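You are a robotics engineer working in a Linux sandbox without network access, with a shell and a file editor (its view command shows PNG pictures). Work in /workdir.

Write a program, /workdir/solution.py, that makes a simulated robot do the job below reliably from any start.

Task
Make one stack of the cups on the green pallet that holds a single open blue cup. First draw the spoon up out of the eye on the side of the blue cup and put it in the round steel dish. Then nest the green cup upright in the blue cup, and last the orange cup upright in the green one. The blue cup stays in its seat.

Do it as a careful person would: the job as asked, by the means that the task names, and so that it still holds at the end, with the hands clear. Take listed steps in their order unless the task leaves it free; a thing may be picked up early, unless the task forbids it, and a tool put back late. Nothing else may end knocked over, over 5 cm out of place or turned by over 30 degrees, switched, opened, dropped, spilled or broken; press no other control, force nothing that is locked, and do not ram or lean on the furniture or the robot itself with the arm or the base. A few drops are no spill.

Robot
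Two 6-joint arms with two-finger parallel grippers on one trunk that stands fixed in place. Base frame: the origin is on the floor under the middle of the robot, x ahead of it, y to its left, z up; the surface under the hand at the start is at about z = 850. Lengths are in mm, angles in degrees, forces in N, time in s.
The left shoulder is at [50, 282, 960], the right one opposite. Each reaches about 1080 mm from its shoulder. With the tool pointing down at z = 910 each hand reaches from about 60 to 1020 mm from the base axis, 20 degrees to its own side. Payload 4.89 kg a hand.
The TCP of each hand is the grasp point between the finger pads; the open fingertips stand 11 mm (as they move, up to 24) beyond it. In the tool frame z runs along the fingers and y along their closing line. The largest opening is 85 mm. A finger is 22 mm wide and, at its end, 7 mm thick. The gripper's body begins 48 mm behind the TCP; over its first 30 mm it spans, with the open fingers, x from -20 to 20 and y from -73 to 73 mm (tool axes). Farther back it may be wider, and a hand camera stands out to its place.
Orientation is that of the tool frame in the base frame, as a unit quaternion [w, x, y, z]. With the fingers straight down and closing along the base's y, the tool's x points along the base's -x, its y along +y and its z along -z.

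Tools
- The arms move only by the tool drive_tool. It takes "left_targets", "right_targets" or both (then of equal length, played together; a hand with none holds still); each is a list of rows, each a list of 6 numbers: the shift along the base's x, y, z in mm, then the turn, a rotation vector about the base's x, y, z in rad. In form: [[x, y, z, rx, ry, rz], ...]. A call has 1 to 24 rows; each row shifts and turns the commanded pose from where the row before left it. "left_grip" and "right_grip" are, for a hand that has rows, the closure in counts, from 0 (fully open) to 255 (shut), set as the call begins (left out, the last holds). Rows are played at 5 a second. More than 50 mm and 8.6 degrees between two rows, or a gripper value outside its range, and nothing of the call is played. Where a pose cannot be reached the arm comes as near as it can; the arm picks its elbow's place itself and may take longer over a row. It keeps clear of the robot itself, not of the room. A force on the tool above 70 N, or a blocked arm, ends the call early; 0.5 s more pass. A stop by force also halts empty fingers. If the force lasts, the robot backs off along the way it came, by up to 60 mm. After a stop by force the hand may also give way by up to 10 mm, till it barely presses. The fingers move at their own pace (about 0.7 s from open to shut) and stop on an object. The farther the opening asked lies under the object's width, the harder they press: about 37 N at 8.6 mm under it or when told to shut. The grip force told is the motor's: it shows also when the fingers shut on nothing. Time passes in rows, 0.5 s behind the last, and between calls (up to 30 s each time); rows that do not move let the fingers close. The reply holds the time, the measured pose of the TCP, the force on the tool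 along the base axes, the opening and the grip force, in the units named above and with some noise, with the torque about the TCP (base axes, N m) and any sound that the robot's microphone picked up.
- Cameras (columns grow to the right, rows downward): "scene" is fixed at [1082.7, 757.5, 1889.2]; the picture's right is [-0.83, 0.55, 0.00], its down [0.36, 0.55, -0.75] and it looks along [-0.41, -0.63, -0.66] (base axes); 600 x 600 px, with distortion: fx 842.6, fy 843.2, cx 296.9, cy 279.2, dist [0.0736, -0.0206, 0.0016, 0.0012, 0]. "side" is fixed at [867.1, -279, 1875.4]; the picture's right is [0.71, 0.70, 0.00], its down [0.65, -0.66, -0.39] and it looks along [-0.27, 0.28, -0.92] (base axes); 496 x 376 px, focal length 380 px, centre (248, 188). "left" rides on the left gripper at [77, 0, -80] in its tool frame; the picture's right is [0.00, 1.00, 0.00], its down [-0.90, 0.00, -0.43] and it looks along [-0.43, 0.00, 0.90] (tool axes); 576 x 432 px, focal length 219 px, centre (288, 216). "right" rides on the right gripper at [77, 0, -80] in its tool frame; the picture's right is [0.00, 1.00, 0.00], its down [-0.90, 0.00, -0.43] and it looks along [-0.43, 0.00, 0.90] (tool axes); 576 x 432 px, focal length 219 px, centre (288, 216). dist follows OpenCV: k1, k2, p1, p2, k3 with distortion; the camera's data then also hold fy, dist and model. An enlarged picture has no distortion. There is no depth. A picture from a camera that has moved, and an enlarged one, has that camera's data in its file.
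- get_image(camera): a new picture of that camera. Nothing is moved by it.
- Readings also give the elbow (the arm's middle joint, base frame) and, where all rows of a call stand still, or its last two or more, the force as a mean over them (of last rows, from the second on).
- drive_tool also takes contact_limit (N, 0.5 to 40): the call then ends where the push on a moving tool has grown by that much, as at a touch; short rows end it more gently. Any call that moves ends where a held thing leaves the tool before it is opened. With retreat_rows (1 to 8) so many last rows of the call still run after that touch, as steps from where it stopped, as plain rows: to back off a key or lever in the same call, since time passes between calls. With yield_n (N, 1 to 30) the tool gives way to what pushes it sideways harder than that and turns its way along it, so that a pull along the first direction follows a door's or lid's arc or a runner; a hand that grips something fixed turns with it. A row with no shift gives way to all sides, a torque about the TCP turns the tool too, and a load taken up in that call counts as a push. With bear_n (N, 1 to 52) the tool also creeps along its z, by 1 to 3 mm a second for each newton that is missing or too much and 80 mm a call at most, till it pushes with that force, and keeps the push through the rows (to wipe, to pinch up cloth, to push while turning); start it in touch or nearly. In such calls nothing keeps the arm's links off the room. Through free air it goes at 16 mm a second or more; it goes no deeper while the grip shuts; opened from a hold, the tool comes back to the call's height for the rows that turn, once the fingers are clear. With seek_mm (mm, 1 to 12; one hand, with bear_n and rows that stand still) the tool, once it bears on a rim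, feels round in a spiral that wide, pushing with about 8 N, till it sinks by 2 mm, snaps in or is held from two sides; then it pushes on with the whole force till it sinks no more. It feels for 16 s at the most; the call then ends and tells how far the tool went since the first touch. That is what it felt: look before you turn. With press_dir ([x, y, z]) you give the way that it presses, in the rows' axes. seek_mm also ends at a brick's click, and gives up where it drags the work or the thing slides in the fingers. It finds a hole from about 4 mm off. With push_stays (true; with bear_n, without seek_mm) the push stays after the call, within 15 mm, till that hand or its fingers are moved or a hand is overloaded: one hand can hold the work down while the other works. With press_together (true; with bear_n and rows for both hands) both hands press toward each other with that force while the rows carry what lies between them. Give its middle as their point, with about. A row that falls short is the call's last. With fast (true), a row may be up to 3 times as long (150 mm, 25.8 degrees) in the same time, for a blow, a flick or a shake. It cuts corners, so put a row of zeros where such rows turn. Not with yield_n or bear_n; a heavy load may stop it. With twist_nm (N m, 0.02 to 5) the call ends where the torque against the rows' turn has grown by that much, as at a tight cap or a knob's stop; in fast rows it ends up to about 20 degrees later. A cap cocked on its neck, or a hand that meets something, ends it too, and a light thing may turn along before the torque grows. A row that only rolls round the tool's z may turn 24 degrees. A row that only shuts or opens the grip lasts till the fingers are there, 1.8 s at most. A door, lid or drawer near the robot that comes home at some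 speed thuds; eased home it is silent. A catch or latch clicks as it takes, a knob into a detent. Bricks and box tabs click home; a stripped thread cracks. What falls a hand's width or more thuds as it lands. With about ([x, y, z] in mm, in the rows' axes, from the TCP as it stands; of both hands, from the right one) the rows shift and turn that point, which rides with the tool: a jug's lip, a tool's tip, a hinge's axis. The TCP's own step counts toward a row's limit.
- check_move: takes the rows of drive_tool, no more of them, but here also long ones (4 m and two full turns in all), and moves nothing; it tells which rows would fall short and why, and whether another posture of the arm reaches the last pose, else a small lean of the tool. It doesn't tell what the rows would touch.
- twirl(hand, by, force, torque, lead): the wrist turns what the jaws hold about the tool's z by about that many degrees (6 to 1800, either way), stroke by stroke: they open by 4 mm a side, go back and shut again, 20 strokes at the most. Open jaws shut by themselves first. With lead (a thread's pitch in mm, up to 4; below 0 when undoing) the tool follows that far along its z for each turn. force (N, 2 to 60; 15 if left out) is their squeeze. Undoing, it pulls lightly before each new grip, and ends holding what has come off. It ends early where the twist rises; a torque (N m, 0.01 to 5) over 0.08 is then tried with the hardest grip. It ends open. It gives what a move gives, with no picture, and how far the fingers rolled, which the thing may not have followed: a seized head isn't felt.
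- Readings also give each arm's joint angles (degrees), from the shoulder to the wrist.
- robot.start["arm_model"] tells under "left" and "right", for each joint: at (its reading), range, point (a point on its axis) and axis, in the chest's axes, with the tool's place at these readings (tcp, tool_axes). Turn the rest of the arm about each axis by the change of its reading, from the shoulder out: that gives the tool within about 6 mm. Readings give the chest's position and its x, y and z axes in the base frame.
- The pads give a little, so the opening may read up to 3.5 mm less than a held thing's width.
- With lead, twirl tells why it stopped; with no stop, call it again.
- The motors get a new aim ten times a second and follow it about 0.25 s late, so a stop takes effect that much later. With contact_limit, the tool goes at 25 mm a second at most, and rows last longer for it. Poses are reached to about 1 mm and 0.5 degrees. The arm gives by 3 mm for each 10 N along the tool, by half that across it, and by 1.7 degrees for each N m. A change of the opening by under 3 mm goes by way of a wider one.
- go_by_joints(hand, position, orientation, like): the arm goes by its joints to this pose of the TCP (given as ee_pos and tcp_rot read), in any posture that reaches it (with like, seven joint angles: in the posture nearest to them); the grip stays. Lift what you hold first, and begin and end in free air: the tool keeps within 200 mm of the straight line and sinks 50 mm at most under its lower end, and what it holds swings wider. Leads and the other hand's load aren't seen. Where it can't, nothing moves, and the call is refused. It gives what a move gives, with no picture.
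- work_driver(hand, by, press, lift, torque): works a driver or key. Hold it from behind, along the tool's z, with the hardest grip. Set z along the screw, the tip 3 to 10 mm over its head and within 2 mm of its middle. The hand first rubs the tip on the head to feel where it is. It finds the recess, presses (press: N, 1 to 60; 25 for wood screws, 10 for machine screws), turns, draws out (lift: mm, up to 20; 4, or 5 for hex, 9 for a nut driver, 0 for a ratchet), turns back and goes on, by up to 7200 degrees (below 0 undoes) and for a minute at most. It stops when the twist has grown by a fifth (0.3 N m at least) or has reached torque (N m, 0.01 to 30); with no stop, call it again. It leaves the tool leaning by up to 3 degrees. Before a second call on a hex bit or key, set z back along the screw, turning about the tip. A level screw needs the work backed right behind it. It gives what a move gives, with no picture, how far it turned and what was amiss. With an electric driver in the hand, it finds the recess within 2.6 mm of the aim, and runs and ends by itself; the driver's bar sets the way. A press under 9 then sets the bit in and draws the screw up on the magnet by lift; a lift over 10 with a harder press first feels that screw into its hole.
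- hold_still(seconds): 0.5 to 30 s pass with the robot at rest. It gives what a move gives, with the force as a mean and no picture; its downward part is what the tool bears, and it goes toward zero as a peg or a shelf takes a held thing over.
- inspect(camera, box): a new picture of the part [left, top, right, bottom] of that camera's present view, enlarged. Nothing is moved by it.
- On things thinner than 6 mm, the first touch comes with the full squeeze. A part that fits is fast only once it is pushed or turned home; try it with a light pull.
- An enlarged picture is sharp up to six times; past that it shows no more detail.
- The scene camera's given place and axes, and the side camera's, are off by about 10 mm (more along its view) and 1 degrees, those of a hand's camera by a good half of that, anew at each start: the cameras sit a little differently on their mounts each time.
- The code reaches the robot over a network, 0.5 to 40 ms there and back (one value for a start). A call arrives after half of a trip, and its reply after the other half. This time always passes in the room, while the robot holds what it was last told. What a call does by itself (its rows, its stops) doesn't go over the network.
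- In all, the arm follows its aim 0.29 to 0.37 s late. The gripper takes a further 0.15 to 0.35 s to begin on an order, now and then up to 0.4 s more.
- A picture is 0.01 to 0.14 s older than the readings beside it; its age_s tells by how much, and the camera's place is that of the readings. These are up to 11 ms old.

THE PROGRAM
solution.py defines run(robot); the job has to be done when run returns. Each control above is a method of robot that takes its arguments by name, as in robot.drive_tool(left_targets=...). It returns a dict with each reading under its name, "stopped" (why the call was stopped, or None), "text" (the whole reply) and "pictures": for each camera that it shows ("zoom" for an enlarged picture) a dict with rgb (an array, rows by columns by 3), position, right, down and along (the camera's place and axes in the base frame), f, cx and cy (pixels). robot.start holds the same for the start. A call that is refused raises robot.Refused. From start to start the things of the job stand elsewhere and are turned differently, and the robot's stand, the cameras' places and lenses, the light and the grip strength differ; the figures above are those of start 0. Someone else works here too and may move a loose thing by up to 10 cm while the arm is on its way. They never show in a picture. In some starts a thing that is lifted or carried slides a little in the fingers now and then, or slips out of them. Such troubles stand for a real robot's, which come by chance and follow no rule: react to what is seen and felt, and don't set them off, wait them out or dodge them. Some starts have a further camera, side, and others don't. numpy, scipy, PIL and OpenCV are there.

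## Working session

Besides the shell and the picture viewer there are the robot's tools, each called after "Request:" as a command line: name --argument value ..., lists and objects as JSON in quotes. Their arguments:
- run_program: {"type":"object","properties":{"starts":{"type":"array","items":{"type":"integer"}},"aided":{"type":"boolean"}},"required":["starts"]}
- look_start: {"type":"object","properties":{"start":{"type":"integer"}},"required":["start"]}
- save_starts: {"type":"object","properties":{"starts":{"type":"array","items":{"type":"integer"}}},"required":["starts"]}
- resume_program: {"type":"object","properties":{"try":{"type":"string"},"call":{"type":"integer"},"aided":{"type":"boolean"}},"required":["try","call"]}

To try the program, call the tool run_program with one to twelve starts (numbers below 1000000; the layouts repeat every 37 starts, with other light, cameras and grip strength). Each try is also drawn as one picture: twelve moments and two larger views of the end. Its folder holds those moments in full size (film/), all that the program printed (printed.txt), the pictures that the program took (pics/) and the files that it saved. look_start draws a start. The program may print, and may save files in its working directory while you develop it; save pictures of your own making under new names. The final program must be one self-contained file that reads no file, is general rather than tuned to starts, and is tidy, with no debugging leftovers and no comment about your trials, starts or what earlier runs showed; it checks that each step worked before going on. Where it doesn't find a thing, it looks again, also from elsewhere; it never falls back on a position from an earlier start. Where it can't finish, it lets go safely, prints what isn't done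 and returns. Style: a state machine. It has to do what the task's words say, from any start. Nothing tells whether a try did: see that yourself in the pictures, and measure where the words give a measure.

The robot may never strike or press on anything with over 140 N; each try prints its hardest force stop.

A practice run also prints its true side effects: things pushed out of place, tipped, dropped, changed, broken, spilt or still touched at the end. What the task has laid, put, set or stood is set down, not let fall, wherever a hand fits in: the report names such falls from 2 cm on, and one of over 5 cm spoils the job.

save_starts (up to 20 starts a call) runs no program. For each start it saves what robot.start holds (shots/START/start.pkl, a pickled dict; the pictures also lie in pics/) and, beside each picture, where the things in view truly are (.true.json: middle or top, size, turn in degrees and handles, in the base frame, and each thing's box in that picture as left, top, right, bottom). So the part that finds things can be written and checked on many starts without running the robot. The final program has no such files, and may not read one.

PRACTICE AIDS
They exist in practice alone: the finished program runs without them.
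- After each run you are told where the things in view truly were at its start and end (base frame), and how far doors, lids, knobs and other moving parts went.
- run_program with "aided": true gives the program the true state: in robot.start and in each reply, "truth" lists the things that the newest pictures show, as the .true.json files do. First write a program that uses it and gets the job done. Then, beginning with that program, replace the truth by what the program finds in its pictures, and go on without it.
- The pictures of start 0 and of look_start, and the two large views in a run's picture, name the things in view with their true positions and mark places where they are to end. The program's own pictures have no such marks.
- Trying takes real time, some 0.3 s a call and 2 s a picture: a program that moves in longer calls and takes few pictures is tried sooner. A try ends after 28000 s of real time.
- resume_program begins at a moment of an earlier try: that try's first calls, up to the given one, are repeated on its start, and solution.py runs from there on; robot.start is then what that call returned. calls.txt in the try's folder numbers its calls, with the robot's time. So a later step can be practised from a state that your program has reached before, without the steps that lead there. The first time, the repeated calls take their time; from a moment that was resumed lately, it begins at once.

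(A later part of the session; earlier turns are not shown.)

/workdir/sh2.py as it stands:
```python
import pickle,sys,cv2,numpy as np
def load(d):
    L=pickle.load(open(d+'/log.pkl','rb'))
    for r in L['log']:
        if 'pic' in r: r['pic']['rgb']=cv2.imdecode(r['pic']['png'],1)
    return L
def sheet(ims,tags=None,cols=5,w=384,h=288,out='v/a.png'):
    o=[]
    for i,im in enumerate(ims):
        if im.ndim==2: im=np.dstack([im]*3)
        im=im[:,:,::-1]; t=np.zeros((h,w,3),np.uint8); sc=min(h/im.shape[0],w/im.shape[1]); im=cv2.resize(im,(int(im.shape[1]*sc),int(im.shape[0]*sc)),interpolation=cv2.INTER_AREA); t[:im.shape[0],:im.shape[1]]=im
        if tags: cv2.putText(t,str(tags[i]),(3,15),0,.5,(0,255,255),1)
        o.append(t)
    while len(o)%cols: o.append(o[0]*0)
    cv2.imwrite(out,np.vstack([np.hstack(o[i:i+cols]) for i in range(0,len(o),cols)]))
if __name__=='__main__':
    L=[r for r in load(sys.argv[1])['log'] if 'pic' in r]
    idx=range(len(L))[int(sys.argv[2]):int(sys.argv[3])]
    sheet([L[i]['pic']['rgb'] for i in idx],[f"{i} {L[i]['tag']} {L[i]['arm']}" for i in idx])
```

```bash
cd /workdir && cat src/e_job.py
```

```text
# ---------------------------------------------------------------- grips

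class Hold:
    """A cup in the hand: its rim and axis in the tool frame, and the opening that lets it go."""

    def __init__(self, pose, rim, axis, release):
        self.rim, self.axis, self.release = (rim - pose[0]) @ pose[1], axis @ pose[1], release

    @property
    def load(self):
        return [(*(self.rim - depth * self.axis), radius) for depth, radius in ((25, 48), (50, 38), (70, 32))]

    def cup(self, pose):
        return pose[0] + pose[1] @ self.rim, pose[1] @ self.axis

    def pose(self, bottom, side, lean=0.0):
        """The tool pose that has the cup's bottom here, with the hand on this side and the cup leaning toward it."""
        axis = skyward(side, 90 - lean)
        rotation = frame(axis, heading(side)) @ frame(self.axis, -WRIST_BEHIND_TCP * UP - self.rim).T
        return bottom + CUP_HEIGHT * axis - rotation @ self.rim, rotation


def backed_off(pose, distance):
    return pose[0] - distance * pose[1][:, 2], pose[1]


def raised(pose, height):
    return pose[0] + height * UP, pose[1]


def pinch_pose(rim, axis, azimuth, camera_side):
    """One finger inside the cup and one outside, both along its wall."""
    outward = frame(axis, heading(azimuth))[:, 0]
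    z = -(axis * cos(WALL_TAPER) + outward * sin(WALL_TAPER))
    return rim + 39.2 * outward + (PINCH_DEPTH - FINGERTIP) * z, frame(z, camera_side * np.cross(axis, outward))


def body_pose(rim, axis, depth, slant, roll):
    """The fingers across a lying cup, slanting from its axis, with the camera on the side of its mouth."""
    above = turn(axis, roll) @ frame(axis, UP)[:, 0]
    z = -(axis * cos(slant) + above * sin(slant))
    return rim - depth * axis - 6 * z, frame(z, axis)


def bowl_pose(widest, z, x):
    """The pads on the two edges of the spoon's bowl."""
    rotation = frame(z, x)
    return widest + rotation @ (3.0, 0.0, 14 - FINGERTIP), rotation


def neck_pose(tips, azimuth, lean):
    """The fingertips on a level surface, on both sides of a spoon that points along this azimuth."""
    rotation = frame(-skyward(azimuth, 90 - lean), heading(azimuth))
    return tips + 11 * abs(sin(lean)) * UP - FINGERTIP * rotation[:, 2], rotation


# ---------------------------------------------------------------- the job

class Trouble(Exception):
    """A step did not work."""


def require(condition, complaint):
    if not condition:
        raise Trouble(complaint)


def cheapest(plans, complaint):
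    """Of (cost, ...) tuples the cheapest one without its cost."""
    best = min(plans, key=lambda plan: plan[0], default=(np.inf,))
    require(np.isfinite(best[0]), complaint)
    return best[1:]


State = Enum("State", "SURVEY FIND_SPOON DRAW_SPOON FETCH_SPOON LAY_SPOON CHECK_STACK FIND_CUP RAISE_CUP "
                      "PINCH_CUP SET_CUP_DOWN NEST_CUP RECOVER FINISH")


class Job:
    """The state machine. Each state is the method of its name and returns the next state."""

    def __init__(self, robot):
        self.robot = robot
        self.arms = [Arm(robot, "left"), Arm(robot, "right")]
        self.arm = None
        self.room = Room()
        self.troubles = 0
        self.places = {}
        self.refuted = []
        self.bare = np.zeros((0, 3))
        self.nearest_table = np.inf
        self.seat = None
        self.nested = 0
        self.spoon = None
        self.spoon_lost_at = None
        self.spoon_laid = False
        self.spoon_poses = None
        self.cup = None
        self.hold = None
        self.load = ()

    def run(self):
        state = State.SURVEY
        while state is not None:
            try:
                state = getattr(self, state.name.lower())()
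            except (Trouble, self.robot.Refused) as trouble:
                print(f"{state.name}: {trouble}")
                self.troubles += 1
                if state is State.FINISH:
                    state = None
                else:
                    state = State.RECOVER if self.troubles < MOST_TROUBLES else State.FINISH
        self.report()

    def report(self):
        left = ["the spoon is not in the dish"] * (not self.spoon_laid)
        left += [f"the {colour} cup is not nested" for colour in STACK_ORDER[self.nested:]]
        print("Not done: " + "; ".join(left) + "." if left else "Done: the spoon is in the dish and the cups are stacked.")

    # ------------------------------------------------------------ shared steps

    @property
    def colour(self):
        return STACK_ORDER[self.nested]

    @property
    def top(self):
        """The middle of the stack's highest rim."""
        return self.places["blue"]

    def note(self, name, point):
        """Remember where the top of a thing is."""
        self.places[name] = point
        height = point[2] - self.room.table
        if name == "blue" and not self.spoon_laid:
            height += 28
        self.room.put(name, point, DISH_RADIUS + 2 if name == "dish" else EYE_REACH, height)

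    def rest(self, arm):
        place = np.multiply(REST_PLACE, (1, arm.side, 1))
        if arm.name not in self.room.things:
            require(self.room.travel(arm, (place, TOOL_DOWN), WIDE_OPEN), f"the {arm.name} arm cannot get clear")
            self.room.put(arm.name, place, 100, 800)

    def use(self, arm, calibrate=True):
        """Work with this arm from now on, while the other one rests."""
        for other in self.arms:
            if other is not arm:
                self.rest(other)
        self.arm = arm
        self.room.remove(arm.name)
        if calibrate and not arm.calibrated:
            self.calibrate()

    def nearest_arm(self, point):
        return min(self.arms, key=lambda arm: length(arm.base - point) - 120 * (arm is self.arm))

    def look(self, target, toward, distance, radius, roll=None):
        require(self.room.face(self.arm, target, toward, distance, roll), "there is no free place to look from")
        return self.arm.close_up(target, radius)

    def calibrate(self):
        """Find how the hand's camera sits on its mount, from five views of the stack's rim."""
        inward, rim, sightings = bearing(self.arm.base - self.top), self.top, []
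        for azimuth, elevation, distance, roll in ((0, 45, 290, 0), (60, 55, 170, -90), (0, 32, 200, 0),
                                                   (-60, 55, 170, 90), (0, 90, 200, None)):
            picture = self.look(rim, skyward(inward + azimuth, elevation), distance, 85, roll)
            share, seen, _, pixels = find_mouth(picture, rim, 40, np.arange(-24, 25, 6))
            if share > 0.7:
                rim = seen
                sightings.append((picture, pixels))
        if not sightings and self.seat is None:
            self.refuted.append(("blue", self.places.pop("blue")))
        require(len(sightings) >= 4, "the rim of the stack is not seen from enough sides")
        mount, rim, error = fit_mount(sightings, rim)
        require(error < 0.25, "the views of the stack do not agree")
        self.arm.mount, self.arm.calibrated = mount, True
        if self.seat is None:
            self.seat = rim
            self.room.table = rim[2] - CUP_HEIGHT - SEAT_HEIGHT
            self.note("blue", rim)

    def travel(self, pose, opening=None):
        arrived = self.room.travel(self.arm, pose, opening, self.load)
        self.check_load()
        require(arrived, "the hand did not get where it was sent")

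    def check_load(self):
        require(not self.load or self.arm.opening > 1.0, "the load has slipped out of the fingers")

    def feel_toward(self, pose, force):
        """Move slowly until the pose is reached or something is touched. Returns the distance that is left."""
        self.arm.move(*pose, step=5, contact_limit=force)
        return length(self.arm.pose[0] - pose[0])

    def let_go(self, opening, distance):
        self.load, self.hold = (), None
        self.arm.grip(opening)
        self.arm.move(*backed_off(self.arm.aim, distance), step=10)

    def put_down_here(self):
        """Lower whatever the hand still holds until it rests, and let go of it."""
        if self.load and self.arm.opening > 1.0:
            position, rotation = self.arm.aim
            self.feel_toward((at_height(position, self.room.table + 25), rotation), 4)
            self.let_go(min(self.arm.opening + 20, WIDE_OPEN), 50)
        self.load, self.hold = (), None

    # ------------------------------------------------------------ looking over the table

    def survey(self):
        wanted = {"blue", "dish", *STACK_ORDER[self.nested:]}
        pictures = []
        for index in range(len(SWEEPS)):
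            for arm in sorted(self.arms, key=lambda arm: arm is not self.arm):
                self.use(arm, calibrate=False)
                for eye, target in np.multiply(SWEEPS[index], (1, arm.side, 1)):
                    rotation = frame(target - eye, -UP) @ frame(CAMERA_AXES @ (0, -0.28, 1), np.eye(3)[0]).T
                    if self.room.travel(arm, (eye - rotation @ CAMERA_PLACE, rotation), WIDE_OPEN):
                        pictures.append(arm.picture())
            self.map_room(pictures)
            if wanted <= set(self.places):
                break
        require("blue" in self.places, "no open blue cup is seen on a pallet")
        return State.CHECK_STACK if self.spoon_laid else State.FIND_SPOON

    def map_room(self, close):
        table = self.room.table
        pictures = close + [Picture(self.robot.get_image(camera=name)["pictures"][name])
                            for name in ("scene", "side") if name in self.robot.start["pictures"]]
        for name in ("blue",) * (self.seat is None) + ("dish",) + STACK_ORDER[self.nested:]:
            self.places.pop(name, None)
            self.room.remove(name)
            if name == "dish":
                spots = ring_spots(pictures, np.array([630.0, 0, table + DISH_HEIGHT]), 640, DISH_RADIUS - 1)
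            else:
                height = table + CUP_HEIGHT + SEAT_HEIGHT * (name == "blue")
                spots = [at_height(spot, height) for spot in cup_spots(pictures, name, table)]
            spots.sort(key=lambda spot: sum(name == wrong and length(spot - at) < 60 for wrong, at in self.refuted))
            if spots:
                rims = [] if name == "dish" else ring_spots(close, spots[0], 100, MOUTH_RADIUS + 1)
                self.note(name, next((rim for rim in rims if length(rim - spots[0]) < 55), spots[0]))
        pallets = pallet_cells(pictures, table)
        self.room.put("pallets", pallets, 15, PALLET_HEIGHT)
        if self.seat is None and "blue" in self.places:
            self.nearest_table = min(point[0] for point in self.places.values())
            far = max([self.top[0] + 150] + [cell[0] for cell in pallets if length(cell - self.top) < 260])
            self.room.put("rail", (far + 20 + 1e4, 0, 0), 1e4, 110)
            self.room.put("machines", (far + 90 + 1e4, 0, 0), 1e4, 600)
        self.bare = bare_cells(close or pictures, table)

    # ------------------------------------------------------------ the spoon

    def find_spoon(self):
        require("dish" in self.places, "the steel dish is not seen")
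        self.use(self.nearest_arm((self.top + self.places["dish"]) / 2))
        if self.spoon_lost_at is not None and self.spoon_in_dish():
            return State.CHECK_STACK
        if self.spoon_in_eye():
            return State.DRAW_SPOON
        lost_at = self.top if self.spoon_lost_at is None else self.spoon_lost_at
        around = [at_height(lost_at, self.room.table + 4) + (x, y, 0) for x in (0, -220, -440) for y in (0, -220, 220)]
        for place in sorted(around, key=lambda place: length(place - around[0])):
            if self.room.face(self.arm, place, UP, 360):
                score, middle, _ = find_lying_spoon(self.arm.picture(), place, 190)
                if score > 0.25:
                    score, *self.spoon = find_lying_spoon(self.look(middle, UP, 230, 85), middle, 25)
                    if score > 0.35:
                        return State.FETCH_SPOON
        raise Trouble("the spoon is not seen")

    def spoon_in_eye(self):
        picture = self.look(self.top, UP, 200, 85)
        share, rim, _, _ = find_mouth(picture, self.top, 40, (-4, 0, 4))
        require(share > 0.6, "the rim of the blue cup is not seen")
        self.note("blue", at_height(rim, self.top[2]))
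        azimuths = np.arange(0, 360, 1.5)
        places = self.top + BOWL_FROM_AXIS * heading(azimuths) + BOWL_ABOVE_RIM * UP
        best = np.argmax(eye_fit(picture, self.top, azimuths) + bowl_fit(picture, places, azimuths, 0.8))
        azimuth = azimuths[best]
        picture = self.look(places[best], skyward(azimuth, 35), 170, 50)
        shifts = np.mgrid[-7:7:0.4, -6:9:0.4].reshape(2, -1).T
        places = places[best] + shifts @ np.array([heading(azimuth + 90), UP])
        scores = bowl_fit(picture, places, azimuth, 0.5)
        self.spoon = places[scores.argmax()], azimuth
        return scores.max() > 0.35

    def spoon_in_dish(self):
        picture = self.measure_dish()
        floor = self.places["dish"] + (DISH_FLOOR + 4 - DISH_HEIGHT) * UP
        self.spoon_laid = find_lying_spoon(picture, floor, 40)[0] > 0.25
        return self.spoon_laid

    def measure_dish(self):
        picture = self.look(self.places["dish"], UP, 280, 130)
        centre = find_dish(picture, self.places["dish"], 50)
        if centre is None:
            self.refuted.append(("dish", self.places["dish"]))
        require(centre is not None, "the dish is not where it was")
        self.note("dish", centre)
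        return picture

    def draw_spoon(self):
        widest, azimuth = self.spoon
        self.measure_dish()
        draw = 90 * skyward(azimuth, 90 - HANDLE_SLOPE)
        plans = []
        for arm in self.arms:
            for slant in (35, 25, 45, 15):
                grasp = bowl_pose(widest, -skyward(azimuth, 90 - slant), heading(azimuth))
                cost = self.room.cost(arm, [backed_off(grasp, 45), grasp, (grasp[0] + draw, grasp[1])], 44, ["blue"])
                plans.append((cost + 6 * abs(slant - 35) + 100 * (arm is not self.arm), arm, grasp, slant))
        arm, grasp, slant = cheapest(plans, "no arm can take hold of the spoon")
        self.use(arm)
        self.travel(backed_off(grasp, 45), 44)
        if self.feel_toward(grasp, 5) > 4:
            self.let_go(44, 45)
            raise Trouble("the fingers met something on the way to the spoon")
        arm.grip(BOWL_WIDTH - 4)
        if abs(arm.opening - BOWL_WIDTH) > 3:
            self.let_go(44, 45)
            raise Trouble("the fingers did not close on the edges of the spoon's bowl")
        handle = -skyward(azimuth, 90 - HANDLE_SLOPE)
        self.load = [(*((widest + along * handle - grasp[0]) @ grasp[1]), 12) for along in (25, 50, 80)]
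        self.spoon_lost_at = widest
        if not arm.shift(draw, step=6) or arm.opening < BOWL_WIDTH - 3.3:
            self.put_down_here()
            raise Trouble("the spoon did not come up out of the eye")
        self.spoon_poses = lambda floor, side: bowl_pose(floor + 34 * heading(side) + 18 * UP,
                                                         -skyward(side, 97 - slant), -heading(side))
        return State.LAY_SPOON

    def fetch_spoon(self):
        middle, azimuth = self.spoon
        plans = []
        for arm in self.arms:
            for along in (5, -10, -25):
                for backward in (0, 180):
                    for lean in (0, 20, -20):
                        tips = at_height(middle, self.room.table) + along * heading(azimuth)
                        grasp = neck_pose(tips, azimuth + backward, lean)
                        cost = self.room.cost(arm, [raised(grasp, 50), grasp], 24)
                        plans.append((cost + 2 * abs(lean) + abs(along - 5) + 100 * (arm is not self.arm),
                                      arm, grasp, along * (-1 if backward else 1), lean))
        arm, grasp, ahead, lean = cheapest(plans, "no arm can take hold of the spoon where it lies")
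        self.use(arm)
        self.travel(raised(grasp, 50), 24)
        self.feel_toward(raised(grasp, -6), 4)
        arm.shift(1.0 * UP)
        arm.grip(0)
        if arm.opening < 1.0:
            self.let_go(24, 50)
            raise Trouble("the fingers missed the spoon")
        self.load = [(*((middle + along * heading(azimuth) - grasp[0]) @ grasp[1]), 12) for along in (-48, -20, 20, 45)]
        self.spoon_lost_at = middle
        arm.shift(25 * UP, step=5)
        self.spoon_poses = lambda floor, side: neck_pose(floor + ahead * heading(side) + 2 * UP, side, lean)
        return State.LAY_SPOON

    def lay_spoon(self):
        arm, blocked, held = self.arm, [], self.arm.opening
        for _ in range(6):
            dish = self.places["dish"]
            plans = []
            for side in np.arange(0, 360, 15):
                pose = self.spoon_poses(dish + (DISH_FLOOR - DISH_HEIGHT) * UP, side)
                cost = self.room.cost(arm, [raised(pose, 90), pose, backed_off(pose, 60)], 45, ["dish"])
                cost += 0.3 * turn_size(pose[1], arm.aim[1]) + sum(300 * max(cos(side - at), 0) for at in blocked)
                plans.append((cost, side, pose))
            side, pose = cheapest(plans, "the hand has no room at the dish")
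            arrived = self.room.travel(arm, raised(pose, 90), load=self.load)
            self.spoon_lost_at = arm.pose[0]
            require(arm.opening > 1.0 and abs(arm.opening - held) < 2.5 or arm.opening < 10,
                    "the spoon has slipped out of the fingers")
            self.check_load()
            require(arrived, "the hand did not get over the dish")
            centre = find_dish(arm.close_up(dish, 190), dish, 115)
            if centre is not None and length(centre - dish) > 5:
                self.note("dish", centre)
            elif self.feel_toward(raised(pose, -3), 5) < 25:
                self.let_go(arm.opening + 12, 60)
                require(self.spoon_in_dish(), "the spoon is not seen in the dish")
                return State.CHECK_STACK
            else:
                blocked.append(side)
                arm.move(*raised(pose, 90), step=10)
        raise Trouble("the spoon cannot be lowered into the dish")

    # ------------------------------------------------------------ the cups

    def check_stack(self):
        """Count the nested cups by the height of the stack's rim."""
        self.use(self.arm if self.arm.calibrated else next(arm for arm in self.arms if arm.calibrated))
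        inward = bearing(self.arm.base - self.top)
        for toward in (skyward(inward, 68), skyward(inward + 70, 60), skyward(inward - 70, 60)):
            picture = self.look(self.top + 12 * UP, toward, 210, 100)
            share, rim, axis, _ = find_mouth(picture, at_height(self.top, self.seat[2]), 50,
                                             np.arange(-6, 100, 6), may_tilt=True)
            if share > 0.7:
                break
        require(share > 0.7, "the top of the stack is not seen")
        count = int(np.clip(round((rim[2] - self.seat[2]) / NEST_PITCH), 0, len(STACK_ORDER)))
        seated = abs(rim[2] - self.seat[2] - count * NEST_PITCH) < 6 and angle_between(axis, UP) < 6
        if not seated or count > self.nested + 1:
            require(rim[2] > self.top[2] + PINCH_DEPTH and self.nested < len(STACK_ORDER), "the stack stands askew")
            self.cup = rim, axis
            return State.PINCH_CUP
        self.nested = count
        self.note("blue", at_height(rim, self.seat[2] + count * NEST_PITCH))
        for colour in STACK_ORDER[:count]:
            self.room.remove(colour)
        return State.FINISH if count == len(STACK_ORDER) else State.FIND_CUP

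    def find_cup(self):
        """Measure the next cup's place and axis by its colour, from two sides."""
        colour = self.colour
        require(colour in self.places, f"the {colour} cup is not seen")
        place = self.places[colour]
        self.use(min(self.arms, key=lambda arm: self.carry_cost(arm, place) - 40 * (arm is self.arm)))
        middle = at_height(place, self.room.table + 38)
        inward = bearing(self.arm.base - middle)
        spread = np.interp(length(flat(self.arm.base - middle)), (400, 750), (100, 45))
        pictures = []
        for azimuth in (inward + spread, inward - spread):
            require(self.room.face(self.arm, middle + 15 * UP, skyward(azimuth, 48), 280), "no free place to look from")
            spots = [spot for spot in cup_spots([self.arm.picture()], colour, self.room.table)
                     if length(spot - middle) < 170]
            if spots:
                middle = spots[0]
                pictures.append(self.arm.close_up(middle + 10 * UP, 105))
        if not pictures:
            self.refuted.append((colour, place))
        require(len(pictures) == 2, f"the {colour} cup is not where it was")
        overlap, rim, axis = fit_cup(pictures, colour, middle)
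        tilt = angle_between(axis, UP)
        require(overlap > (0.4 if tilt < 8 else 0.55), f"the {colour} cup's outline is not clear")
        self.cup = rim, UP if tilt < 8 else axis
        self.note(colour, rim if tilt < 30 else at_height(rim - 40 * axis, max(rim[2] + 42, rim[2] - 95 * axis[2])))
        return State.PINCH_CUP if tilt < 30 else State.RAISE_CUP

    def carry_cost(self, arm, rim):
        """Roughly how hard it is for an arm to take a cup from here to the stack."""
        pinch = pinch_pose(rim, UP, bearing(arm.base - rim), 1)
        take = arm.strain(*raised(pinch, 50))
        nest = min(plan[0] for plan in self.nest_plans(arm, Hold(pinch, rim, UP, 20)))
        return min(take, 2000) + min(nest, 1000) + length(arm.base - rim) / 20

    def nest_plans(self, arm, hold):
        """Ways to lower the held cup into the stack, each as its cost and its poses."""
        fingers = (hold.rim - FINGERTIP * UP) @ hold.axis
        deepest = CUP_HEIGHT - max(NEST_PITCH - 1, fingers + 2)
        for aside in (0, 25, -25, 50, -50, 80, -80):
            for lean in (0, 8, 16):
                side = bearing(arm.base - self.top) + aside
                poses = [hold.pose(self.top - depth * UP, side, lean * np.clip((32 - depth) / 44, 0, 1))
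                         for depth in np.linspace(-14 - 28 * sin(lean), deepest, 18)]
                yield self.room.cost(arm, poses, 20, ("blue", self.colour)) + abs(aside) / 4 + lean, poses

    def pinch_cup(self):
        arm, colour = self.arm, self.colour
        rim, axis = self.cup
        picture = self.look(rim, axis, 200, 90)
        share, seen, _, _ = find_mouth(picture, rim, 25, (-5, 0, 5), axis)
        if share < 0.6:
            return self.look_again()
        azimuths = np.arange(0, 360, 2.0)
        eye = azimuths[eye_fit(picture, seen, azimuths).argmax()]
        rim, plans = seen, []
        for azimuth in eye + np.arange(55, 306, 10):
            for camera_side in (1, -1):
                pinch = pinch_pose(rim, axis, azimuth, camera_side)
                cost = self.room.cost(arm, [backed_off(pinch, 70), pinch], 26, [colour])
                plans.append((cost + angle_between(heading(azimuth), flat(arm.base - self.top)) / 5, azimuth, camera_side))
        azimuth, camera_side = cheapest(plans, f"the hand cannot pinch the {colour} cup")
        self.travel(backed_off(pinch_pose(rim, axis, azimuth, camera_side), 70), 26)
        for _ in range(2):
            share, seen, _, _ = find_mouth(arm.close_up(rim, 75), rim, 15, (-4, 0, 4), axis)
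            if share < 0.45 or length(seen - rim) > 4:
                return self.look_again()
            arm.move(*arm.aim, rest=1)
        pinch = pinch_pose(seen, axis, azimuth, camera_side)
        if self.feel_toward(pinch, 4) < 8:
            arm.grip(0)
        if not 2.0 < arm.opening < 9.0:
            self.let_go(26, 70)
            return self.look_again()
        self.take(Hold(arm.pose, seen, axis, 20))
        reaches = np.isfinite(min(plan[0] for plan in self.nest_plans(arm, self.hold)))
        return State.NEST_CUP if reaches else State.SET_CUP_DOWN

    def look_again(self):
        self.troubles += 1
        require(self.troubles < MOST_TROUBLES, f"the {self.colour} cup cannot be taken")
        print(f"The {self.colour} cup is not as it was seen: looking again.")
        return State.FIND_CUP

    def take(self, hold):
        """Lift the gripped cup off what it stands on."""
        self.hold, self.load = hold, hold.load
        self.room.remove(self.colour)
        self.arm.shift(25 * UP, step=8, rest=0)
        self.check_load()

    def raise_cup(self):
        rim, axis = self.cup
        plans = []
        for arm in self.arms:
            for depth in (58, 68):
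                for slant in (67, 75):
                    for roll in (0, 15, -15):
                        grasp = body_pose(rim, axis, depth, slant, roll)
                        cost = self.room.cost(arm, [backed_off(grasp, 70), grasp], WIDE_OPEN, [self.colour])
                        plans.append((cost + (depth - 58) + 3 * (slant - 67) + abs(roll) + 100 * (arm is not self.arm),
                                      arm, grasp))
        arm, grasp = cheapest(plans, f"no arm can take hold of the lying {self.colour} cup")
        self.use(arm)
        self.travel(backed_off(grasp, 70), WIDE_OPEN)
        if self.feel_toward(grasp, 4) < 10:
            arm.grip(52)
        if not 56 < arm.opening < 76:
            self.let_go(WIDE_OPEN, 70)
            return self.look_again()
        self.take(Hold(arm.pose, rim, axis, WIDE_OPEN))
        return State.SET_CUP_DOWN

    def set_cup_down(self):
        """Stand the held cup on a free part of the table from which it can be taken to the stack."""
        arm, hold = self.arm, self.hold
        spots = self.bare[(self.bare[:, 0] > self.nearest_table + 30) & (self.bare[:, 0] < self.top[0] - 60)]
        gaps = self.room.clearance(np.column_stack([spots, np.full(len(spots), EYE_REACH)])[:, None], ["table"])
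        costs = (3 * np.maximum(90 - gaps, 0) + 0.3 * length(flat(spots - arm.aim[0])) + 0.4 * np.abs(spots[:, 1])
                 + np.maximum(self.nearest_table + 120 - spots[:, 0], 0))
        plans = []
        for index in [index for index in np.argsort(costs) if gaps[index] > 20][:25]:
            for side in np.arange(0, 360, 20):
                pose = hold.pose(at_height(spots[index], self.room.table), side)
                cost = self.room.cost(arm, [raised(pose, 35), pose, backed_off(pose, 70)], hold.release)
                plans.append((cost + costs[index] + 0.3 * turn_size(pose[1], arm.aim[1]), pose))
        plans.sort(key=lambda plan: plan[0])
        free = (plan for plan in plans[:40] if self.room.route(arm, raised(plan[1], 35), arm.opening, self.load, 25))
        pose, = cheapest([next(free, (np.inf,))], "there is no free place to set the cup down")
        self.travel(raised(pose, 35))
        self.feel_toward(raised(pose, -12), 3)
        self.check_load()
        rim = hold.cup(arm.pose)[0]
        self.let_go(hold.release, 70)
        self.note(self.colour, rim)
        return State.FIND_CUP

    def nest_cup(self):
        arm = self.arm
        for _ in range(6):
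            poses, = cheapest(self.nest_plans(arm, self.hold), "the hand cannot bring the cup into the stack")
            self.travel(poses[0])
            if self.measure_hold() > 2.5:
                continue
            arm.follow(*zip(*poses), contact_limit=4)
            self.check_load()
            if length(arm.pose[0] - poses[-1][0]) < 17:
                self.let_go(20, 45)
                self.room.put("blue", self.top, EYE_REACH, self.top[2] + NEST_PITCH - self.room.table)
                return State.CHECK_STACK
            arm.follow(*zip(*[pose for pose in poses[::-1] if pose[0][2] > arm.aim[0][2]] or poses[:1]))
        return State.SET_CUP_DOWN

    def measure_hold(self):
        """See how the cup sits in the fingers. Returns how far its rim or bottom has shifted."""
        rim, axis = self.hold.cup(self.arm.pose)
        picture = self.arm.close_up(rim, 70)
        closing = self.arm.pose[1][:, 1]
        fits = [find_mouth(picture, rim, 16, (-15, -10, -5, 0, 5), turn(closing, tilt) @ axis, may_tilt=True)
                for tilt in (0, 10, -10)]
        share, seen, seen_axis, _ = max(fits, key=lambda fit: fit[0])
        if share < 0.45:
            return 0.0
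        self.hold = Hold(self.arm.pose, seen, seen_axis, self.hold.release)
        self.load = self.hold.load
        return max(length(seen - rim), length(seen - rim - CUP_HEIGHT * (seen_axis - axis)))

    # ------------------------------------------------------------ endings

    def recover(self):
        if self.arm is not None:
            self.put_down_here()
            self.robot.hold_still(seconds=1.0)
        return State.SURVEY

    def finish(self):
        if self.arm is not None:
            self.put_down_here()
        for arm in self.arms:
            self.rest(arm)


def run(robot):
    Job(robot).run()
```

```bash
cd /workdir && ls runs | tail -5 && cut -c1-230 runs/010_start1/dbg.txt | grep -v truth | head -120; cat show.py lib.py | head -80
```

```text
009_start51
009_start54
009_start55
010_start1
010_start2
[0.0] STATE survey
[2.3]     go right [340.0, -560.0, 1240.0] n 8 err [-0.4, 0.0, 0.1] post [553.0, -0.0, -52.0] w 85.3 0.1  
[4.6]     go left [437.0, 235.0, 1248.0] n 8 err [-1.3, -0.0, -0.7] post [531.0, 20.0, -33.0] w 85.4 0.1  
[8.3]     go left [462.0, 368.0, 1273.0] n 15 err [0.1, 0.2, 0.3] post [572.0, -10.0, 107.0] w 85.4 0.1  
[12.2]     go left [340.0, 560.0, 1240.0] n 16 err [0.6, 0.7, 1.4] post [555.0, -0.0, 52.0] w 85.4 0.1  
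[15.1]     go right [437.0, -235.0, 1248.0] n 11 err [2.3, -1.6, -0.2] post [531.0, 20.0, 32.0] w 85.3 0.2  
[18.8]     go right [462.0, -368.0, 1273.0] n 15 err [0.6, 1.0, 0.9] post [572.0, -10.0, -106.0] w 85.3 0.1  
[18.8]    cup_spots ((pic0,pic1,pic2,pic3,pic4,pic5),blue) -> ([845.0, -80.0, 920.0])
[18.8]    ring_spots ((pic0,pic1,pic2,pic3),[845.0, -80.0, 972.7]) -> ([856.2, -91.2, 972.7])
[18.8]    note (blue,[856.2, -91.2, 972.7]) -> None
[18.8]    ring_spots ((pic0,pic1,pic2,pic3,pic4,pic5),[630.0, 0.0, 892.0]) -> ([853.1, -336.6, 892.0],[853.1, -24.3, 892.0],[995.0, 4.1, 892.0])
[18.8]    note (dish,[853.1, -336.6, 892.0]) -> None
[18.8]    cup_spots ((pic0,pic1,pic2,pic3,pic4,pic5),green) -> ([490.0, -255.0, 888.0])
[18.8]    ring_spots ((pic0,pic1,pic2,pic3),[490.0, -255.0, 945.0]) -> ([496.7, -259.5, 945.0])
[18.8]    note (green,[496.7, -259.5, 945.0]) -> None
[18.8]    cup_spots ((pic0,pic1,pic2,pic3,pic4,pic5),orange) -> ([605.0, 185.0, 888.0],[1030.0, -640.0, 888.0])
[18.8]    ring_spots ((pic0,pic1,pic2,pic3),[605.0, 185.0, 945.0]) -> ([602.8, 182.8, 945.0])
[18.8]    note (orange,[602.8, 182.8, 945.0]) -> None
[18.8] STATE find_spoon
[23.4]     go right [772.0, -145.0, 1155.0] n 13 err [1.6, 2.2, -0.1] post [626.0, 34.0, 4.0] w 85.3 0.1  
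[23.4]    find_mouth (pic6,[856.2, -91.2, 972.7]) -> (1.00,[861.3, -99.3, 982.1],[0.0, 0.0, 1.0],arr(90, 2)max360.60)
[28.0]     go right [839.0, -94.0, 1079.0] n 18 err [1.1, -1.2, 0.4] post [746.0, 10.0, -94.0] w 85.3 0.0  
[28.0]    find_mouth (pic7,[861.3, -99.3, 982.1]) -> (0.96,[855.3, -84.1, 982.7],[0.0, 0.0, 1.0],arr(86, 2)max378.45)
[32.9]     go right [805.0, -119.0, 1091.0] n 19 err [1.8, -0.1, 0.9] post [585.0, 47.0, 3.0] w 85.3 0.0  
[32.9]    find_mouth (pic8,[855.3, -84.1, 982.7]) -> (1.00,[859.1, -98.9, 983.1],[0.0, 0.0, 1.0],arr(90, 2)max342.52)
[37.2]     go right [828.0, -128.0, 1073.0] n 16 err [1.8, 0.3, 1.0] post [702.0, 23.0, 91.0] w 85.3 0.1  
[37.2]    find_mouth (pic9,[859.1, -98.9, 983.1]) -> (1.00,[848.4, -103.5, 977.7],[0.0, 0.0, 1.0],arr(90, 2)max337.59)
[39.9]     go right [880.0, -168.0, 1093.0] n 8 err [1.8, -0.1, 0.7] post [725.0, 25.0, 100.0] w 85.3 0.1  
[39.9]    find_mouth (pic10,[848.4, -103.5, 977.7]) -> (1.00,[847.0, -103.8, 973.5],[0.0, 0.0, 1.0],arr(90, 2)max404.19)
[39.9]    fit_mount (((pic6,arr(90, 2)max360.60),(pic7,arr(86, 2)max378.45),(pic8,arr(90, 2)max342.52),(pic9,arr(90, 2)max337.59),(pic10,arr(90, 2)max404.19)),[847.0, -103.8, 973.5]) -> ([4.24, -11.32, -0.97, 0.24, 0.37, -0.16],[8
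[39.9]    note (blue,[853.6, -92.7, 972.3]) -> None
[41.8]     go right [886.0, -157.0, 1088.0] n 3 err [1.5, 0.7, 0.4] post [730.0, 25.0, 100.0] w 85.3 0.0  
[41.8]    find_mouth (pic11,[853.6, -92.7, 972.3]) -> (0.99,[853.7, -92.7, 973.3],[0.0, 0.0, 1.0],arr(89, 2)max398.68)
[41.8]    note (blue,[853.7, -92.7, 972.3]) -> None
[41.8]    eye_fit (pic11,[853.7, -92.7, 972.3]) -> arr(240,)max0.33
[41.8]    bowl_fit (pic11,arr(240, 3)max975.35) -> arr(240,)max0.70
[47.0]     go right [903.0, -218.0, 1034.0] n 21 err [1.7, -0.4, 1.5] post [738.0, 12.0, -25.0] w 85.3 0.1  
[47.0]    bowl_fit (pic12,arr(1330, 3)max984.15) -> arr(1330,)max0.59
[47.0] STATE draw_spoon
[51.9]     go right [822.0, -283.0, 1080.0] n 20 err [1.1, 0.1, 0.3] post [738.0, 5.0, -117.0] w 85.3 0.1  
[51.9]    find_dish (pic13,[853.1, -336.6, 892.0]) -> [848.6, -338.1, 892.0]
[51.9]    note (dish,[848.6, -338.1, 892.0]) -> None
[55.3]     go right [838.0, -176.0, 1019.0] n 13 err [1.5, -1.1, 1.4] post [696.0, 6.0, -80.0] w 44.1 0.1  
[58.1]     go right [843.0, -151.0, 983.0] n 11 err [2.1, -1.0, -0.1] post [692.0, 7.0, -78.0] w 44.1 0.1  
[60.2]     go right [843.0, -151.0, 983.0] n 2 err [2.5, -0.5, 0.1] post [693.0, 7.0, -77.0] w 29.0 9.7  
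[64.0]     go right [840.0, -167.0, 1071.0] n 16 err [1.5, -0.7, -0.1] post [719.0, 6.0, -79.0] w 29.0 9.2  
[64.0] STATE lay_spoon
[68.2]     go right [839.0, -304.0, 982.0] n 14 err [3.2, -1.3, 0.6] post [713.0, 4.0, -99.0] w 29.0 9.2  
[68.2]    find_dish (pic14,[848.6, -338.1, 892.0]) -> [848.6, -338.1, 892.0]
[72.9]     go right [839.0, -304.0, 889.0] n 20 err [3.3, -1.4, 1.1] post [688.0, 4.0, -99.0] w 29.0 9.0  
[74.8]     go right [839.0, -304.0, 889.0] n 2 err [3.4, -1.3, -0.2] post [689.0, 4.0, -99.0] w 41.9 0.0  
[76.8]     go right [832.0, -276.0, 942.0] n 7 err [3.4, -0.6, 0.0] post [703.0, 3.0, -97.0] w 41.9 0.0  
[79.0]     go right [818.0, -284.0, 1080.0] n 7 err [3.0, -1.4, -1.3] post [735.0, 5.0, -117.0] w 85.2 0.0  
[79.0]    find_dish (pic15,[848.6, -338.1, 892.0]) -> [848.6, -336.6, 892.0]
[79.0]    note (dish,[848.6, -336.6, 892.0]) -> None
[79.0]    find_lying_spoon (pic15,[848.6, -336.6, 868.0]) -> (0.90,[851.0, -339.8, 868.0],104)
[79.0] STATE check_stack
[82.0]     go right [770.0, -66.0, 1084.0] n 8 err [3.0, -1.5, -0.6] post [660.0, 27.0, -118.0] w 85.2 0.1  
[82.0]    find_mouth (pic16,[853.7, -92.7, 972.3]) -> (1.00,[855.0, -93.7, 973.3],[0.0, -0.0, 1.0],arr(90, 2)max355.14)
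[82.0]    note (blue,[855.0, -93.7, 972.3]) -> None
[82.0] STATE find_cup
[86.5]     go right [572.0, -329.0, 1084.0] n 15 err [2.2, -1.7, 0.6] post [481.0, -1.0, -110.0] w 85.2 0.1  
[86.5]    cup_spots ((pic17),green) -> ([500.0, -295.0, 887.6])
[91.4]     go right [404.0, -162.0, 1013.0] n 20 err [2.5, -1.5, 0.9] post [442.0, -15.0, -109.0] w 85.2 0.1  
[91.4]    cup_spots ((pic19),green) -> ()
[91.4] PRINT FIND_CUP: the green cup is not where it was
[91.4] STATE recover
[93.0] STATE survey
[100.8]     go right [437.0, -235.0, 1248.0] n 32 err [2.3, -0.1, 2.7] post [534.0, 20.0, 32.0] w 85.2 0.1  
[104.5]     go right [462.0, -368.0, 1273.0] n 15 err [1.6, 0.7, 3.0] post [574.0, -10.0, -107.0] w 85.2 0.1  
[108.5]     go right [340.0, -560.0, 1240.0] n 16 err [1.8, -0.3, 3.0] post [556.0, 0.0, -52.0] w 85.2 0.0  
[111.4]     go left [437.0, 235.0, 1248.0] n 11 err [0.9, 0.7, -0.8] post [531.0, 20.0, -33.0] w 85.4 0.0  
[115.1]     go left [462.0, 368.0, 1273.0] n 15 err [-0.1, 1.2, 1.2] post [573.0, -10.0, 107.0] w 85.4 0.1  
[115.1]    ring_spots ((pic20,pic21,pic22,pic23,pic24,pic25),[630.0, 0.0, 891.6]) -> ([844.9, -332.6, 891.6],[828.7, -12.2, 891.6],[978.8, -198.7, 891.6])
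[115.1]    note (dish,[844.9, -332.6, 891.6]) -> None
[115.1]    cup_spots ((pic20,pic21,pic22,pic23,pic24,pic25),green) -> ([490.0, -250.0, 887.6])
[115.1]    ring_spots ((pic20,pic21,pic22,pic23),[490.0, -250.0, 944.6]) -> ([490.0, -268.0, 944.6])
[115.1]    note (green,[490.0, -268.0, 944.6]) -> None
[115.1]    cup_spots ((pic20,pic21,pic22,pic23,pic24,pic25),orange) -> ([590.0, 175.0, 887.6],[1005.0, -640.0, 887.6])
[115.1]    ring_spots ((pic20,pic21,pic22,pic23),[590.0, 175.0, 944.6]) -> ([603.5, 181.7, 944.6])
[115.1]    note (orange,[603.5, 181.7, 944.6]) -> None
[115.1] STATE check_stack
[120.0]     go left [340.0, 560.0, 1240.0] n 16 err [0.6, 0.2, 1.2] post [554.0, -0.0, 52.0] w 85.4 0.0  
[124.9]     go right [811.0, -49.0, 1102.0] n 20 err [2.6, 0.9, 1.8] post [744.0, 19.0, -72.0] w 85.2 0.1  
[124.9]    find_mouth (pic26,[855.0, -93.7, 972.3]) -> (1.00,[854.8, -93.6, 972.8],[0.0, -0.0, 1.0],arr(90, 2)max354.46)
[124.9]    note (blue,[854.8, -93.6, 972.3]) -> None
[124.9] STATE find_cup
[128.8]     go right [602.0, -362.0, 1050.0] n 12 err [2.7, 0.5, 2.8] post [553.0, -7.0, -67.0] w 85.2 0.0  
[128.8]    cup_spots ((pic27),green) -> ([500.0, -295.0, 887.6])
[132.0]     go right [512.0, -127.0, 1026.0] n 12 err [0.5, -1.7, 0.6] post [575.0, -12.0, 13.0] w 85.2 0.1  
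[132.0]    cup_spots ((pic29),green) -> ()
[132.0] PRINT FIND_CUP: the green cup is not where it was
[132.0] STATE recover
[133.6] STATE survey
[136.5]     go right [437.0, -235.0, 1248.0] n 11 err [2.3, 0.6, 2.0] post [535.0, 20.0, 33.0] w 85.2 0.0  
[140.3]     go right [462.0, -368.0, 1273.0] n 15 err [2.5, 0.6, 2.6] post [574.0, -10.0, -106.0] w 85.2 0.1  
[144.3]     go right [340.0, -560.0, 1240.0] n 16 err [1.1, -0.2, 4.0] post [557.0, 0.0, -52.0] w 85.2 0.0  
[147.2]     go left [437.0, 235.0, 1248.0] n 11 err [0.4, 1.6, -0.2] post [531.0, 20.0, -33.0] w 85.4 0.0  
[150.9]     go left [462.0, 368.0, 1273.0] n 15 err [1.3, 0.1, 1.5] post [573.0, -10.0, 106.0] w 85.4 0.0  
[150.9]    ring_spots ((pic30,pic31,pic32,pic33,pic34,pic35),[630.0, 0.0, 891.6]) -> ([844.9, -332.6, 891.6],[832.8, -16.2, 891.6],[978.8, -198.7, 891.6])
[150.9]    note (dish,[844.9, -332.6, 891.6]) -> None
[150.9]    cup_spots ((pic30,pic31,pic32,pic33,pic34,pic35),green) -> ([490.0, -250.0, 887.6])
[150.9]    ring_spots ((pic30,pic31,pic32,pic33),[490.0, -250.0, 944.6]) -> ([490.0, -268.0, 944.6])
[150.9]    note (green,[490.0, -268.0, 944.6]) -> None
[150.9]    cup_spots ((pic30,pic31,pic32,pic33,pic34,pic35),orange) -> ([590.0, 175.0, 887.6],[1005.0, -605.0, 887.6])
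[150.9]    ring_spots ((pic30,pic31,pic32,pic33),[590.0, 175.0, 944.6]) -> ([603.5, 181.7, 944.6])
[150.9]    note (orange,[603.5, 181.7, 944.6]) -> None
[150.9] STATE check_stack
[155.8]     go left [340.0, 560.0, 1240.0] n 16 err [-1.1, 0.5, 2.4] post [555.0, 0.0, 52.0] w 85.4 0.1  
[160.6]     go right [811.0, -49.0, 1102.0] n 20 err [3.4, 1.4, 2.9] post [746.0, 19.0, -71.0] w 85.2 0.0  
[160.6]    find_mouth (pic36,[854.8, -93.6, 972.3]) -> (1.00,[855.0, -93.8, 973.1],[0.0, -0.0, 1.0],arr(90, 2)max352.66)
[160.6]    note (blue,[855.0, -93.8, 972.3]) -> None
[160.6] STATE find_cup
[164.5]     go right [602.0, -362.0, 1050.0] n 12 err [0.2, 2.4, 3.4] post [549.0, -7.0, -67.0] w 85.2 0.1  
[164.5]    cup_spots ((pic37),green) -> ([500.0, -295.0, 887.6])
[167.8]     go right [512.0, -127.0, 1026.0] n 12 err [0.7, 1.3, 1.6] post [578.0, -12.0, 14.0] w 85.2 0.1  
[167.8]    cup_spots ((pic39),green) -> ()
[167.8] PRINT FIND_CUP: the green cup is not where it was
[167.8] STATE recover
[169.4] STATE survey
from sh2 import *
L=load(sys.argv[1])['log']; idx=[int(x) for x in sys.argv[2:]]
n=len(idx); big=n<=6
sheet([L[i]['pic']['rgb'] for i in idx],[f"{i} {L[i]['tag']} {L[i]['arm']}" for i in idx],cols=min(n,3 if big else 4),w=576 if big else 432,h=432 if big else 324)
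import glob,pickle,numpy as np,cv2,sys,time
from sh2 import load,sheet
np.set_printoptions(suppress=True,precision=2,linewidth=170)
src=''.join(open(f).read() for f in sorted(glob.glob('src/[a-e]_*.py')))
exec(compile(src,'src','exec'))
def trim(t):
    c=np.array(t['centre'],float)-8.5*heading(t['yaw']); c[2]=t['foot_top_z'][1]; return c
def truths(L):
    tr=L['start']['truth']; g,b,o=[t for t in tr if t['name']=='cup']
    d=np.array([t for t in tr if t['name']=='steel parts dish'][0]['centre'],float); d[2]+=21
    return dict(green=g,blue=b,orange=o),d
RUNS=sorted(glob.glob('runs/009*'))
```

```bash
cd /workdir && grep -n "STATE pinch_cup" runs/010_start*/dbg.txt; n=$(grep -n "STATE pinch_cup" runs/010_start1/dbg.txt | head -1 | cut -d: -f1); sed -n "$((n-8)),$((n+50))p" runs/010_start1/dbg.txt | cut -c1-260
```

```text
runs/010_start1/dbg.txt:479:[607.2] STATE pinch_cup
[603.9]     go right [602.0, -362.0, 1050.0] n 12 err [0.8, 1.9, 1.0] post [548.0, -7.0, -66.0] w 85.2 0.1  
[603.9]    cup_spots ((pic157),green) -> ([500.0, -295.0, 887.6])
[603.9]       truth 158 [('cof', [851.0, -339.0, 867.0], 103.0, 174), ('ste', [845.0, -337.0, 871.0], -13.0, 0), ('cup', [497.0, -266.0, 898.0], 24.0, 0), ('cup', [853.0, -102.0, 925.0], -101.0, 0), ('cup', [598.0, 174.0, 898.0], -150.0, 0)]
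[607.2]     go right [512.0, -127.0, 1026.0] n 12 err [1.0, 1.1, 1.6] post [578.0, -12.0, 15.0] w 85.2 0.0  
[607.2]    cup_spots ((pic159),green) -> ([480.0, -245.0, 887.6])
[607.2]       truth 160 [('cof', [851.0, -339.0, 867.0], 103.0, 174), ('ste', [845.0, -337.0, 871.0], -13.0, 0), ('cup', [497.0, -266.0, 898.0], 24.0, 0), ('cup', [853.0, -102.0, 925.0], -101.0, 0), ('cup', [598.0, 174.0, 898.0], -150.0, 0)]
[607.2]    fit_cup ((pic158,pic160),green) -> (0.83,[489.2, -269.5, 945.0],[-0.01, -0.02, 1.0])
[607.2]    note (green,[489.2, -269.5, 945.0]) -> None
[607.2] STATE pinch_cup
[610.8]     go right [549.0, -286.0, 1053.0] n 8 err [0.6, 1.5, 0.7] post [554.0, -10.0, 15.0] w 85.2 0.0  
[610.8]       truth 161 [('cof', [851.0, -339.0, 867.0], 103.0, 174), ('ste', [845.0, -337.0, 871.0], -13.0, 0), ('cup', [497.0, -266.0, 898.0], 24.0, 0), ('cup', [853.0, -102.0, 925.0], -101.0, 0), ('cup', [598.0, 174.0, 898.0], -150.0, 0)]
[610.8]    find_mouth (pic161,[489.2, -269.5, 945.0]) -> (0.96,[489.1, -268.8, 946.2],[0.0, 0.0, 1.0],arr(86, 2)max360.07)
[610.8]    eye_fit (pic161,[489.1, -268.8, 946.2]) -> arr(180,)max0.46
[613.9]     go right [447.0, -292.0, 1011.0] n 10 err [0.8, -0.1, -0.1] post [375.0, 7.0, 58.0] w 25.4 0.0  
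[613.9]       truth 162 [('cof', [851.0, -339.0, 867.0], 103.0, 174), ('ste', [845.0, -337.0, 871.0], -13.0, 0), ('cup', [497.0, -266.0, 898.0], 24.0, 0), ('cup', [853.0, -102.0, 925.0], -101.0, 0), ('cup', [598.0, 174.0, 898.0], -150.0, 0)]
[613.9]    find_mouth (pic162,[489.1, -268.8, 946.2]) -> (0.93,[489.4, -268.4, 945.8],[0.0, 0.0, 1.0],arr(84, 2)max347.01)
[615.0]     go right [447.0, -292.0, 1011.0] n 2 err [0.9, -0.1, -0.1] post [375.0, 7.0, 58.0] w 25.4 0.1  
[615.0]       truth 163 [('cof', [851.0, -339.0, 867.0], 103.0, 174), ('ste', [845.0, -337.0, 871.0], -13.0, 0), ('cup', [497.0, -266.0, 898.0], 24.0, 0), ('cup', [853.0, -102.0, 925.0], -101.0, 0), ('cup', [598.0, 174.0, 898.0], -150.0, 0)]
[615.0]    find_mouth (pic163,[489.1, -268.8, 946.2]) -> (0.97,[489.4, -268.4, 946.0],[0.0, 0.0, 1.0],arr(87, 2)max346.68)
[616.0]     go right [447.0, -292.0, 1011.0] n 2 err [0.9, -0.1, 0.0] post [375.0, 7.0, 58.0] w 25.4 0.0  
[619.9]     go right [456.0, -287.0, 942.0] n 16 err [0.4, 2.0, 2.0] post [337.0, 7.0, 60.0] w 25.4 0.1  
[622.0]     go right [456.0, -287.0, 942.0] n 2 err [0.4, 2.0, 2.1] post [337.0, 7.0, 60.0] w 5.2 25.8  
[623.4]     go right [456.0, -287.0, 967.0] n 5 err [-0.9, 1.0, 1.0] post [351.0, 7.0, 59.0] w 5.2 25.6  
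[623.4] STATE nest_cup
[628.6]     go right [809.0, -112.0, 1077.0] n 19 err [1.3, 0.2, 2.1] post [715.0, 15.0, 81.0] w 5.2 25.2  
[628.6]       truth 164 [('cof', [851.0, -339.0, 867.0], 103.0, 174), ('ste', [845.0, -337.0, 871.0], -13.0, 0), ('cup', [859.0, -92.0, 1040.0], 20.0, 7), ('cup', [853.0, -102.0, 925.0], -101.0, 0), ('cup', [598.0, 174.0, 898.0], -150.0, 0)]
[628.6]    find_mouth (pic164,[844.4, -99.1, 1086.2]) -> (0.69,[845.6, -96.6, 1085.8],[-0.12, -0.04, 0.99],arr(62, 2)max351.56)
[628.6]    find_mouth (pic164,[844.4, -99.1, 1086.2]) -> (0.64,[849.6, -97.5, 1081.6],[-0.16, -0.08, 0.98],arr(58, 2)max351.28)
[628.6]    find_mouth (pic164,[844.4, -99.1, 1086.2]) -> (0.70,[845.5, -96.6, 1085.9],[-0.12, -0.04, 0.99],arr(63, 2)max351.47)
[628.6]    measure_hold () -> 2.75
[631.4]     go right [807.0, -112.0, 1077.0] n 3 err [0.1, 1.8, 1.4] post [711.0, 16.0, 84.0] w 5.2 25.4  
[631.4]       truth 165 [('cof', [851.0, -339.0, 867.0], 103.0, 174), ('ste', [845.0, -337.0, 871.0], -13.0, 0), ('cup', [856.0, -93.0, 1039.0], 17.0, 8), ('cup', [853.0, -102.0, 925.0], -101.0, 0), ('cup', [598.0, 174.0, 898.0], -150.0, 0)]
[631.4]    find_mouth (pic165,[843.1, -97.4, 1085.5]) -> (0.72,[842.1, -97.4, 1086.2],[-0.11, -0.06, 0.99],arr(65, 2)max355.23)
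[631.4]    find_mouth (pic165,[843.1, -97.4, 1085.5]) -> (0.59,[848.6, -98.3, 1077.6],[-0.14, -0.19, 0.97],arr(53, 2)max354.81)
[631.4]    find_mouth (pic165,[843.1, -97.4, 1085.5]) -> (0.57,[858.4, -102.0, 1075.9],[-0.16, 0.02, 0.99],arr(51, 2)max355.22)
[631.4]    measure_hold () -> 2.02
[636.4]     go right [818.0, -107.0, 998.0] n 18 err [0.5, 1.6, 0.7] post [726.0, 8.0, 85.0] w 5.2 25.6  
[638.3]     go right [818.0, -107.0, 998.0] n 2 err [0.5, 1.6, 0.7] post [726.0, 8.0, 85.0] w 20.0 0.0  
[640.2]     go right [812.0, -110.0, 1042.0] n 6 err [0.6, 1.3, 1.7] post [738.0, 8.0, 85.0] w 20.0 0.0  
[640.2] STATE check_stack
[641.9]     go right [832.0, -170.0, 1091.0] n 5 err [-0.5, 1.2, 1.4] post [695.0, 19.0, 79.0] w 85.5 0.0  
[641.9]       truth 166 [('cof', [851.0, -339.0, 867.0], 103.0, 174), ('ste', [845.0, -337.0, 871.0], -13.0, 0), ('cup', [863.0, -91.0, 949.0], 16.0, 0), ('cup', [853.0, -102.0, 925.0], -101.0, 0), ('cup', [598.0, 174.0, 898.0], -150.0, 0)]
[641.9]    find_mouth (pic166,[855.1, -93.6, 972.3]) -> (0.98,[855.2, -93.1, 997.5],[0.0, -0.0, 1.0],arr(88, 2)max353.65)
[641.9]    note (blue,[855.2, -93.1, 996.8]) -> None
[641.9] STATE find_cup
[645.4]     go right [642.0, 19.0, 1006.0] n 10 err [-1.3, -0.5, 2.1] post [581.0, 2.0, 70.0] w 85.5 0.0  
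[645.4]    cup_spots ((pic167),orange) -> ()
[649.4]     go right [520.0, 147.0, 1077.0] n 16 err [1.1, 1.0, 1.1] post [596.0, 29.0, 70.0] w 85.5 0.0  
[649.4]    cup_spots ((pic168),orange) -> ([575.0, 180.0, 887.6])
[649.4]       truth 169 [('cof', [851.0, -339.0, 867.0], 103.0, 174), ('ste', [845.0, -337.0, 871.0], -13.0, 0), ('cup', [863.0, -91.0, 949.0], 16.0, 0), ('cup', [853.0, -102.0, 925.0], -101.0, 0), ('cup', [598.0, 174.0, 898.0], -150.0, 0)]
[649.4] PRINT FIND_CUP: the orange cup is not where it was
[649.4] STATE finish
[654.5]     go right [340.0, -560.0, 1240.0] n 21 err [1.1, -1.5, 0.9] post [554.0, 0.0, -51.0] w 85.5 0.0  
[654.5] PRINT Not done: the orange cup is not nested.
```

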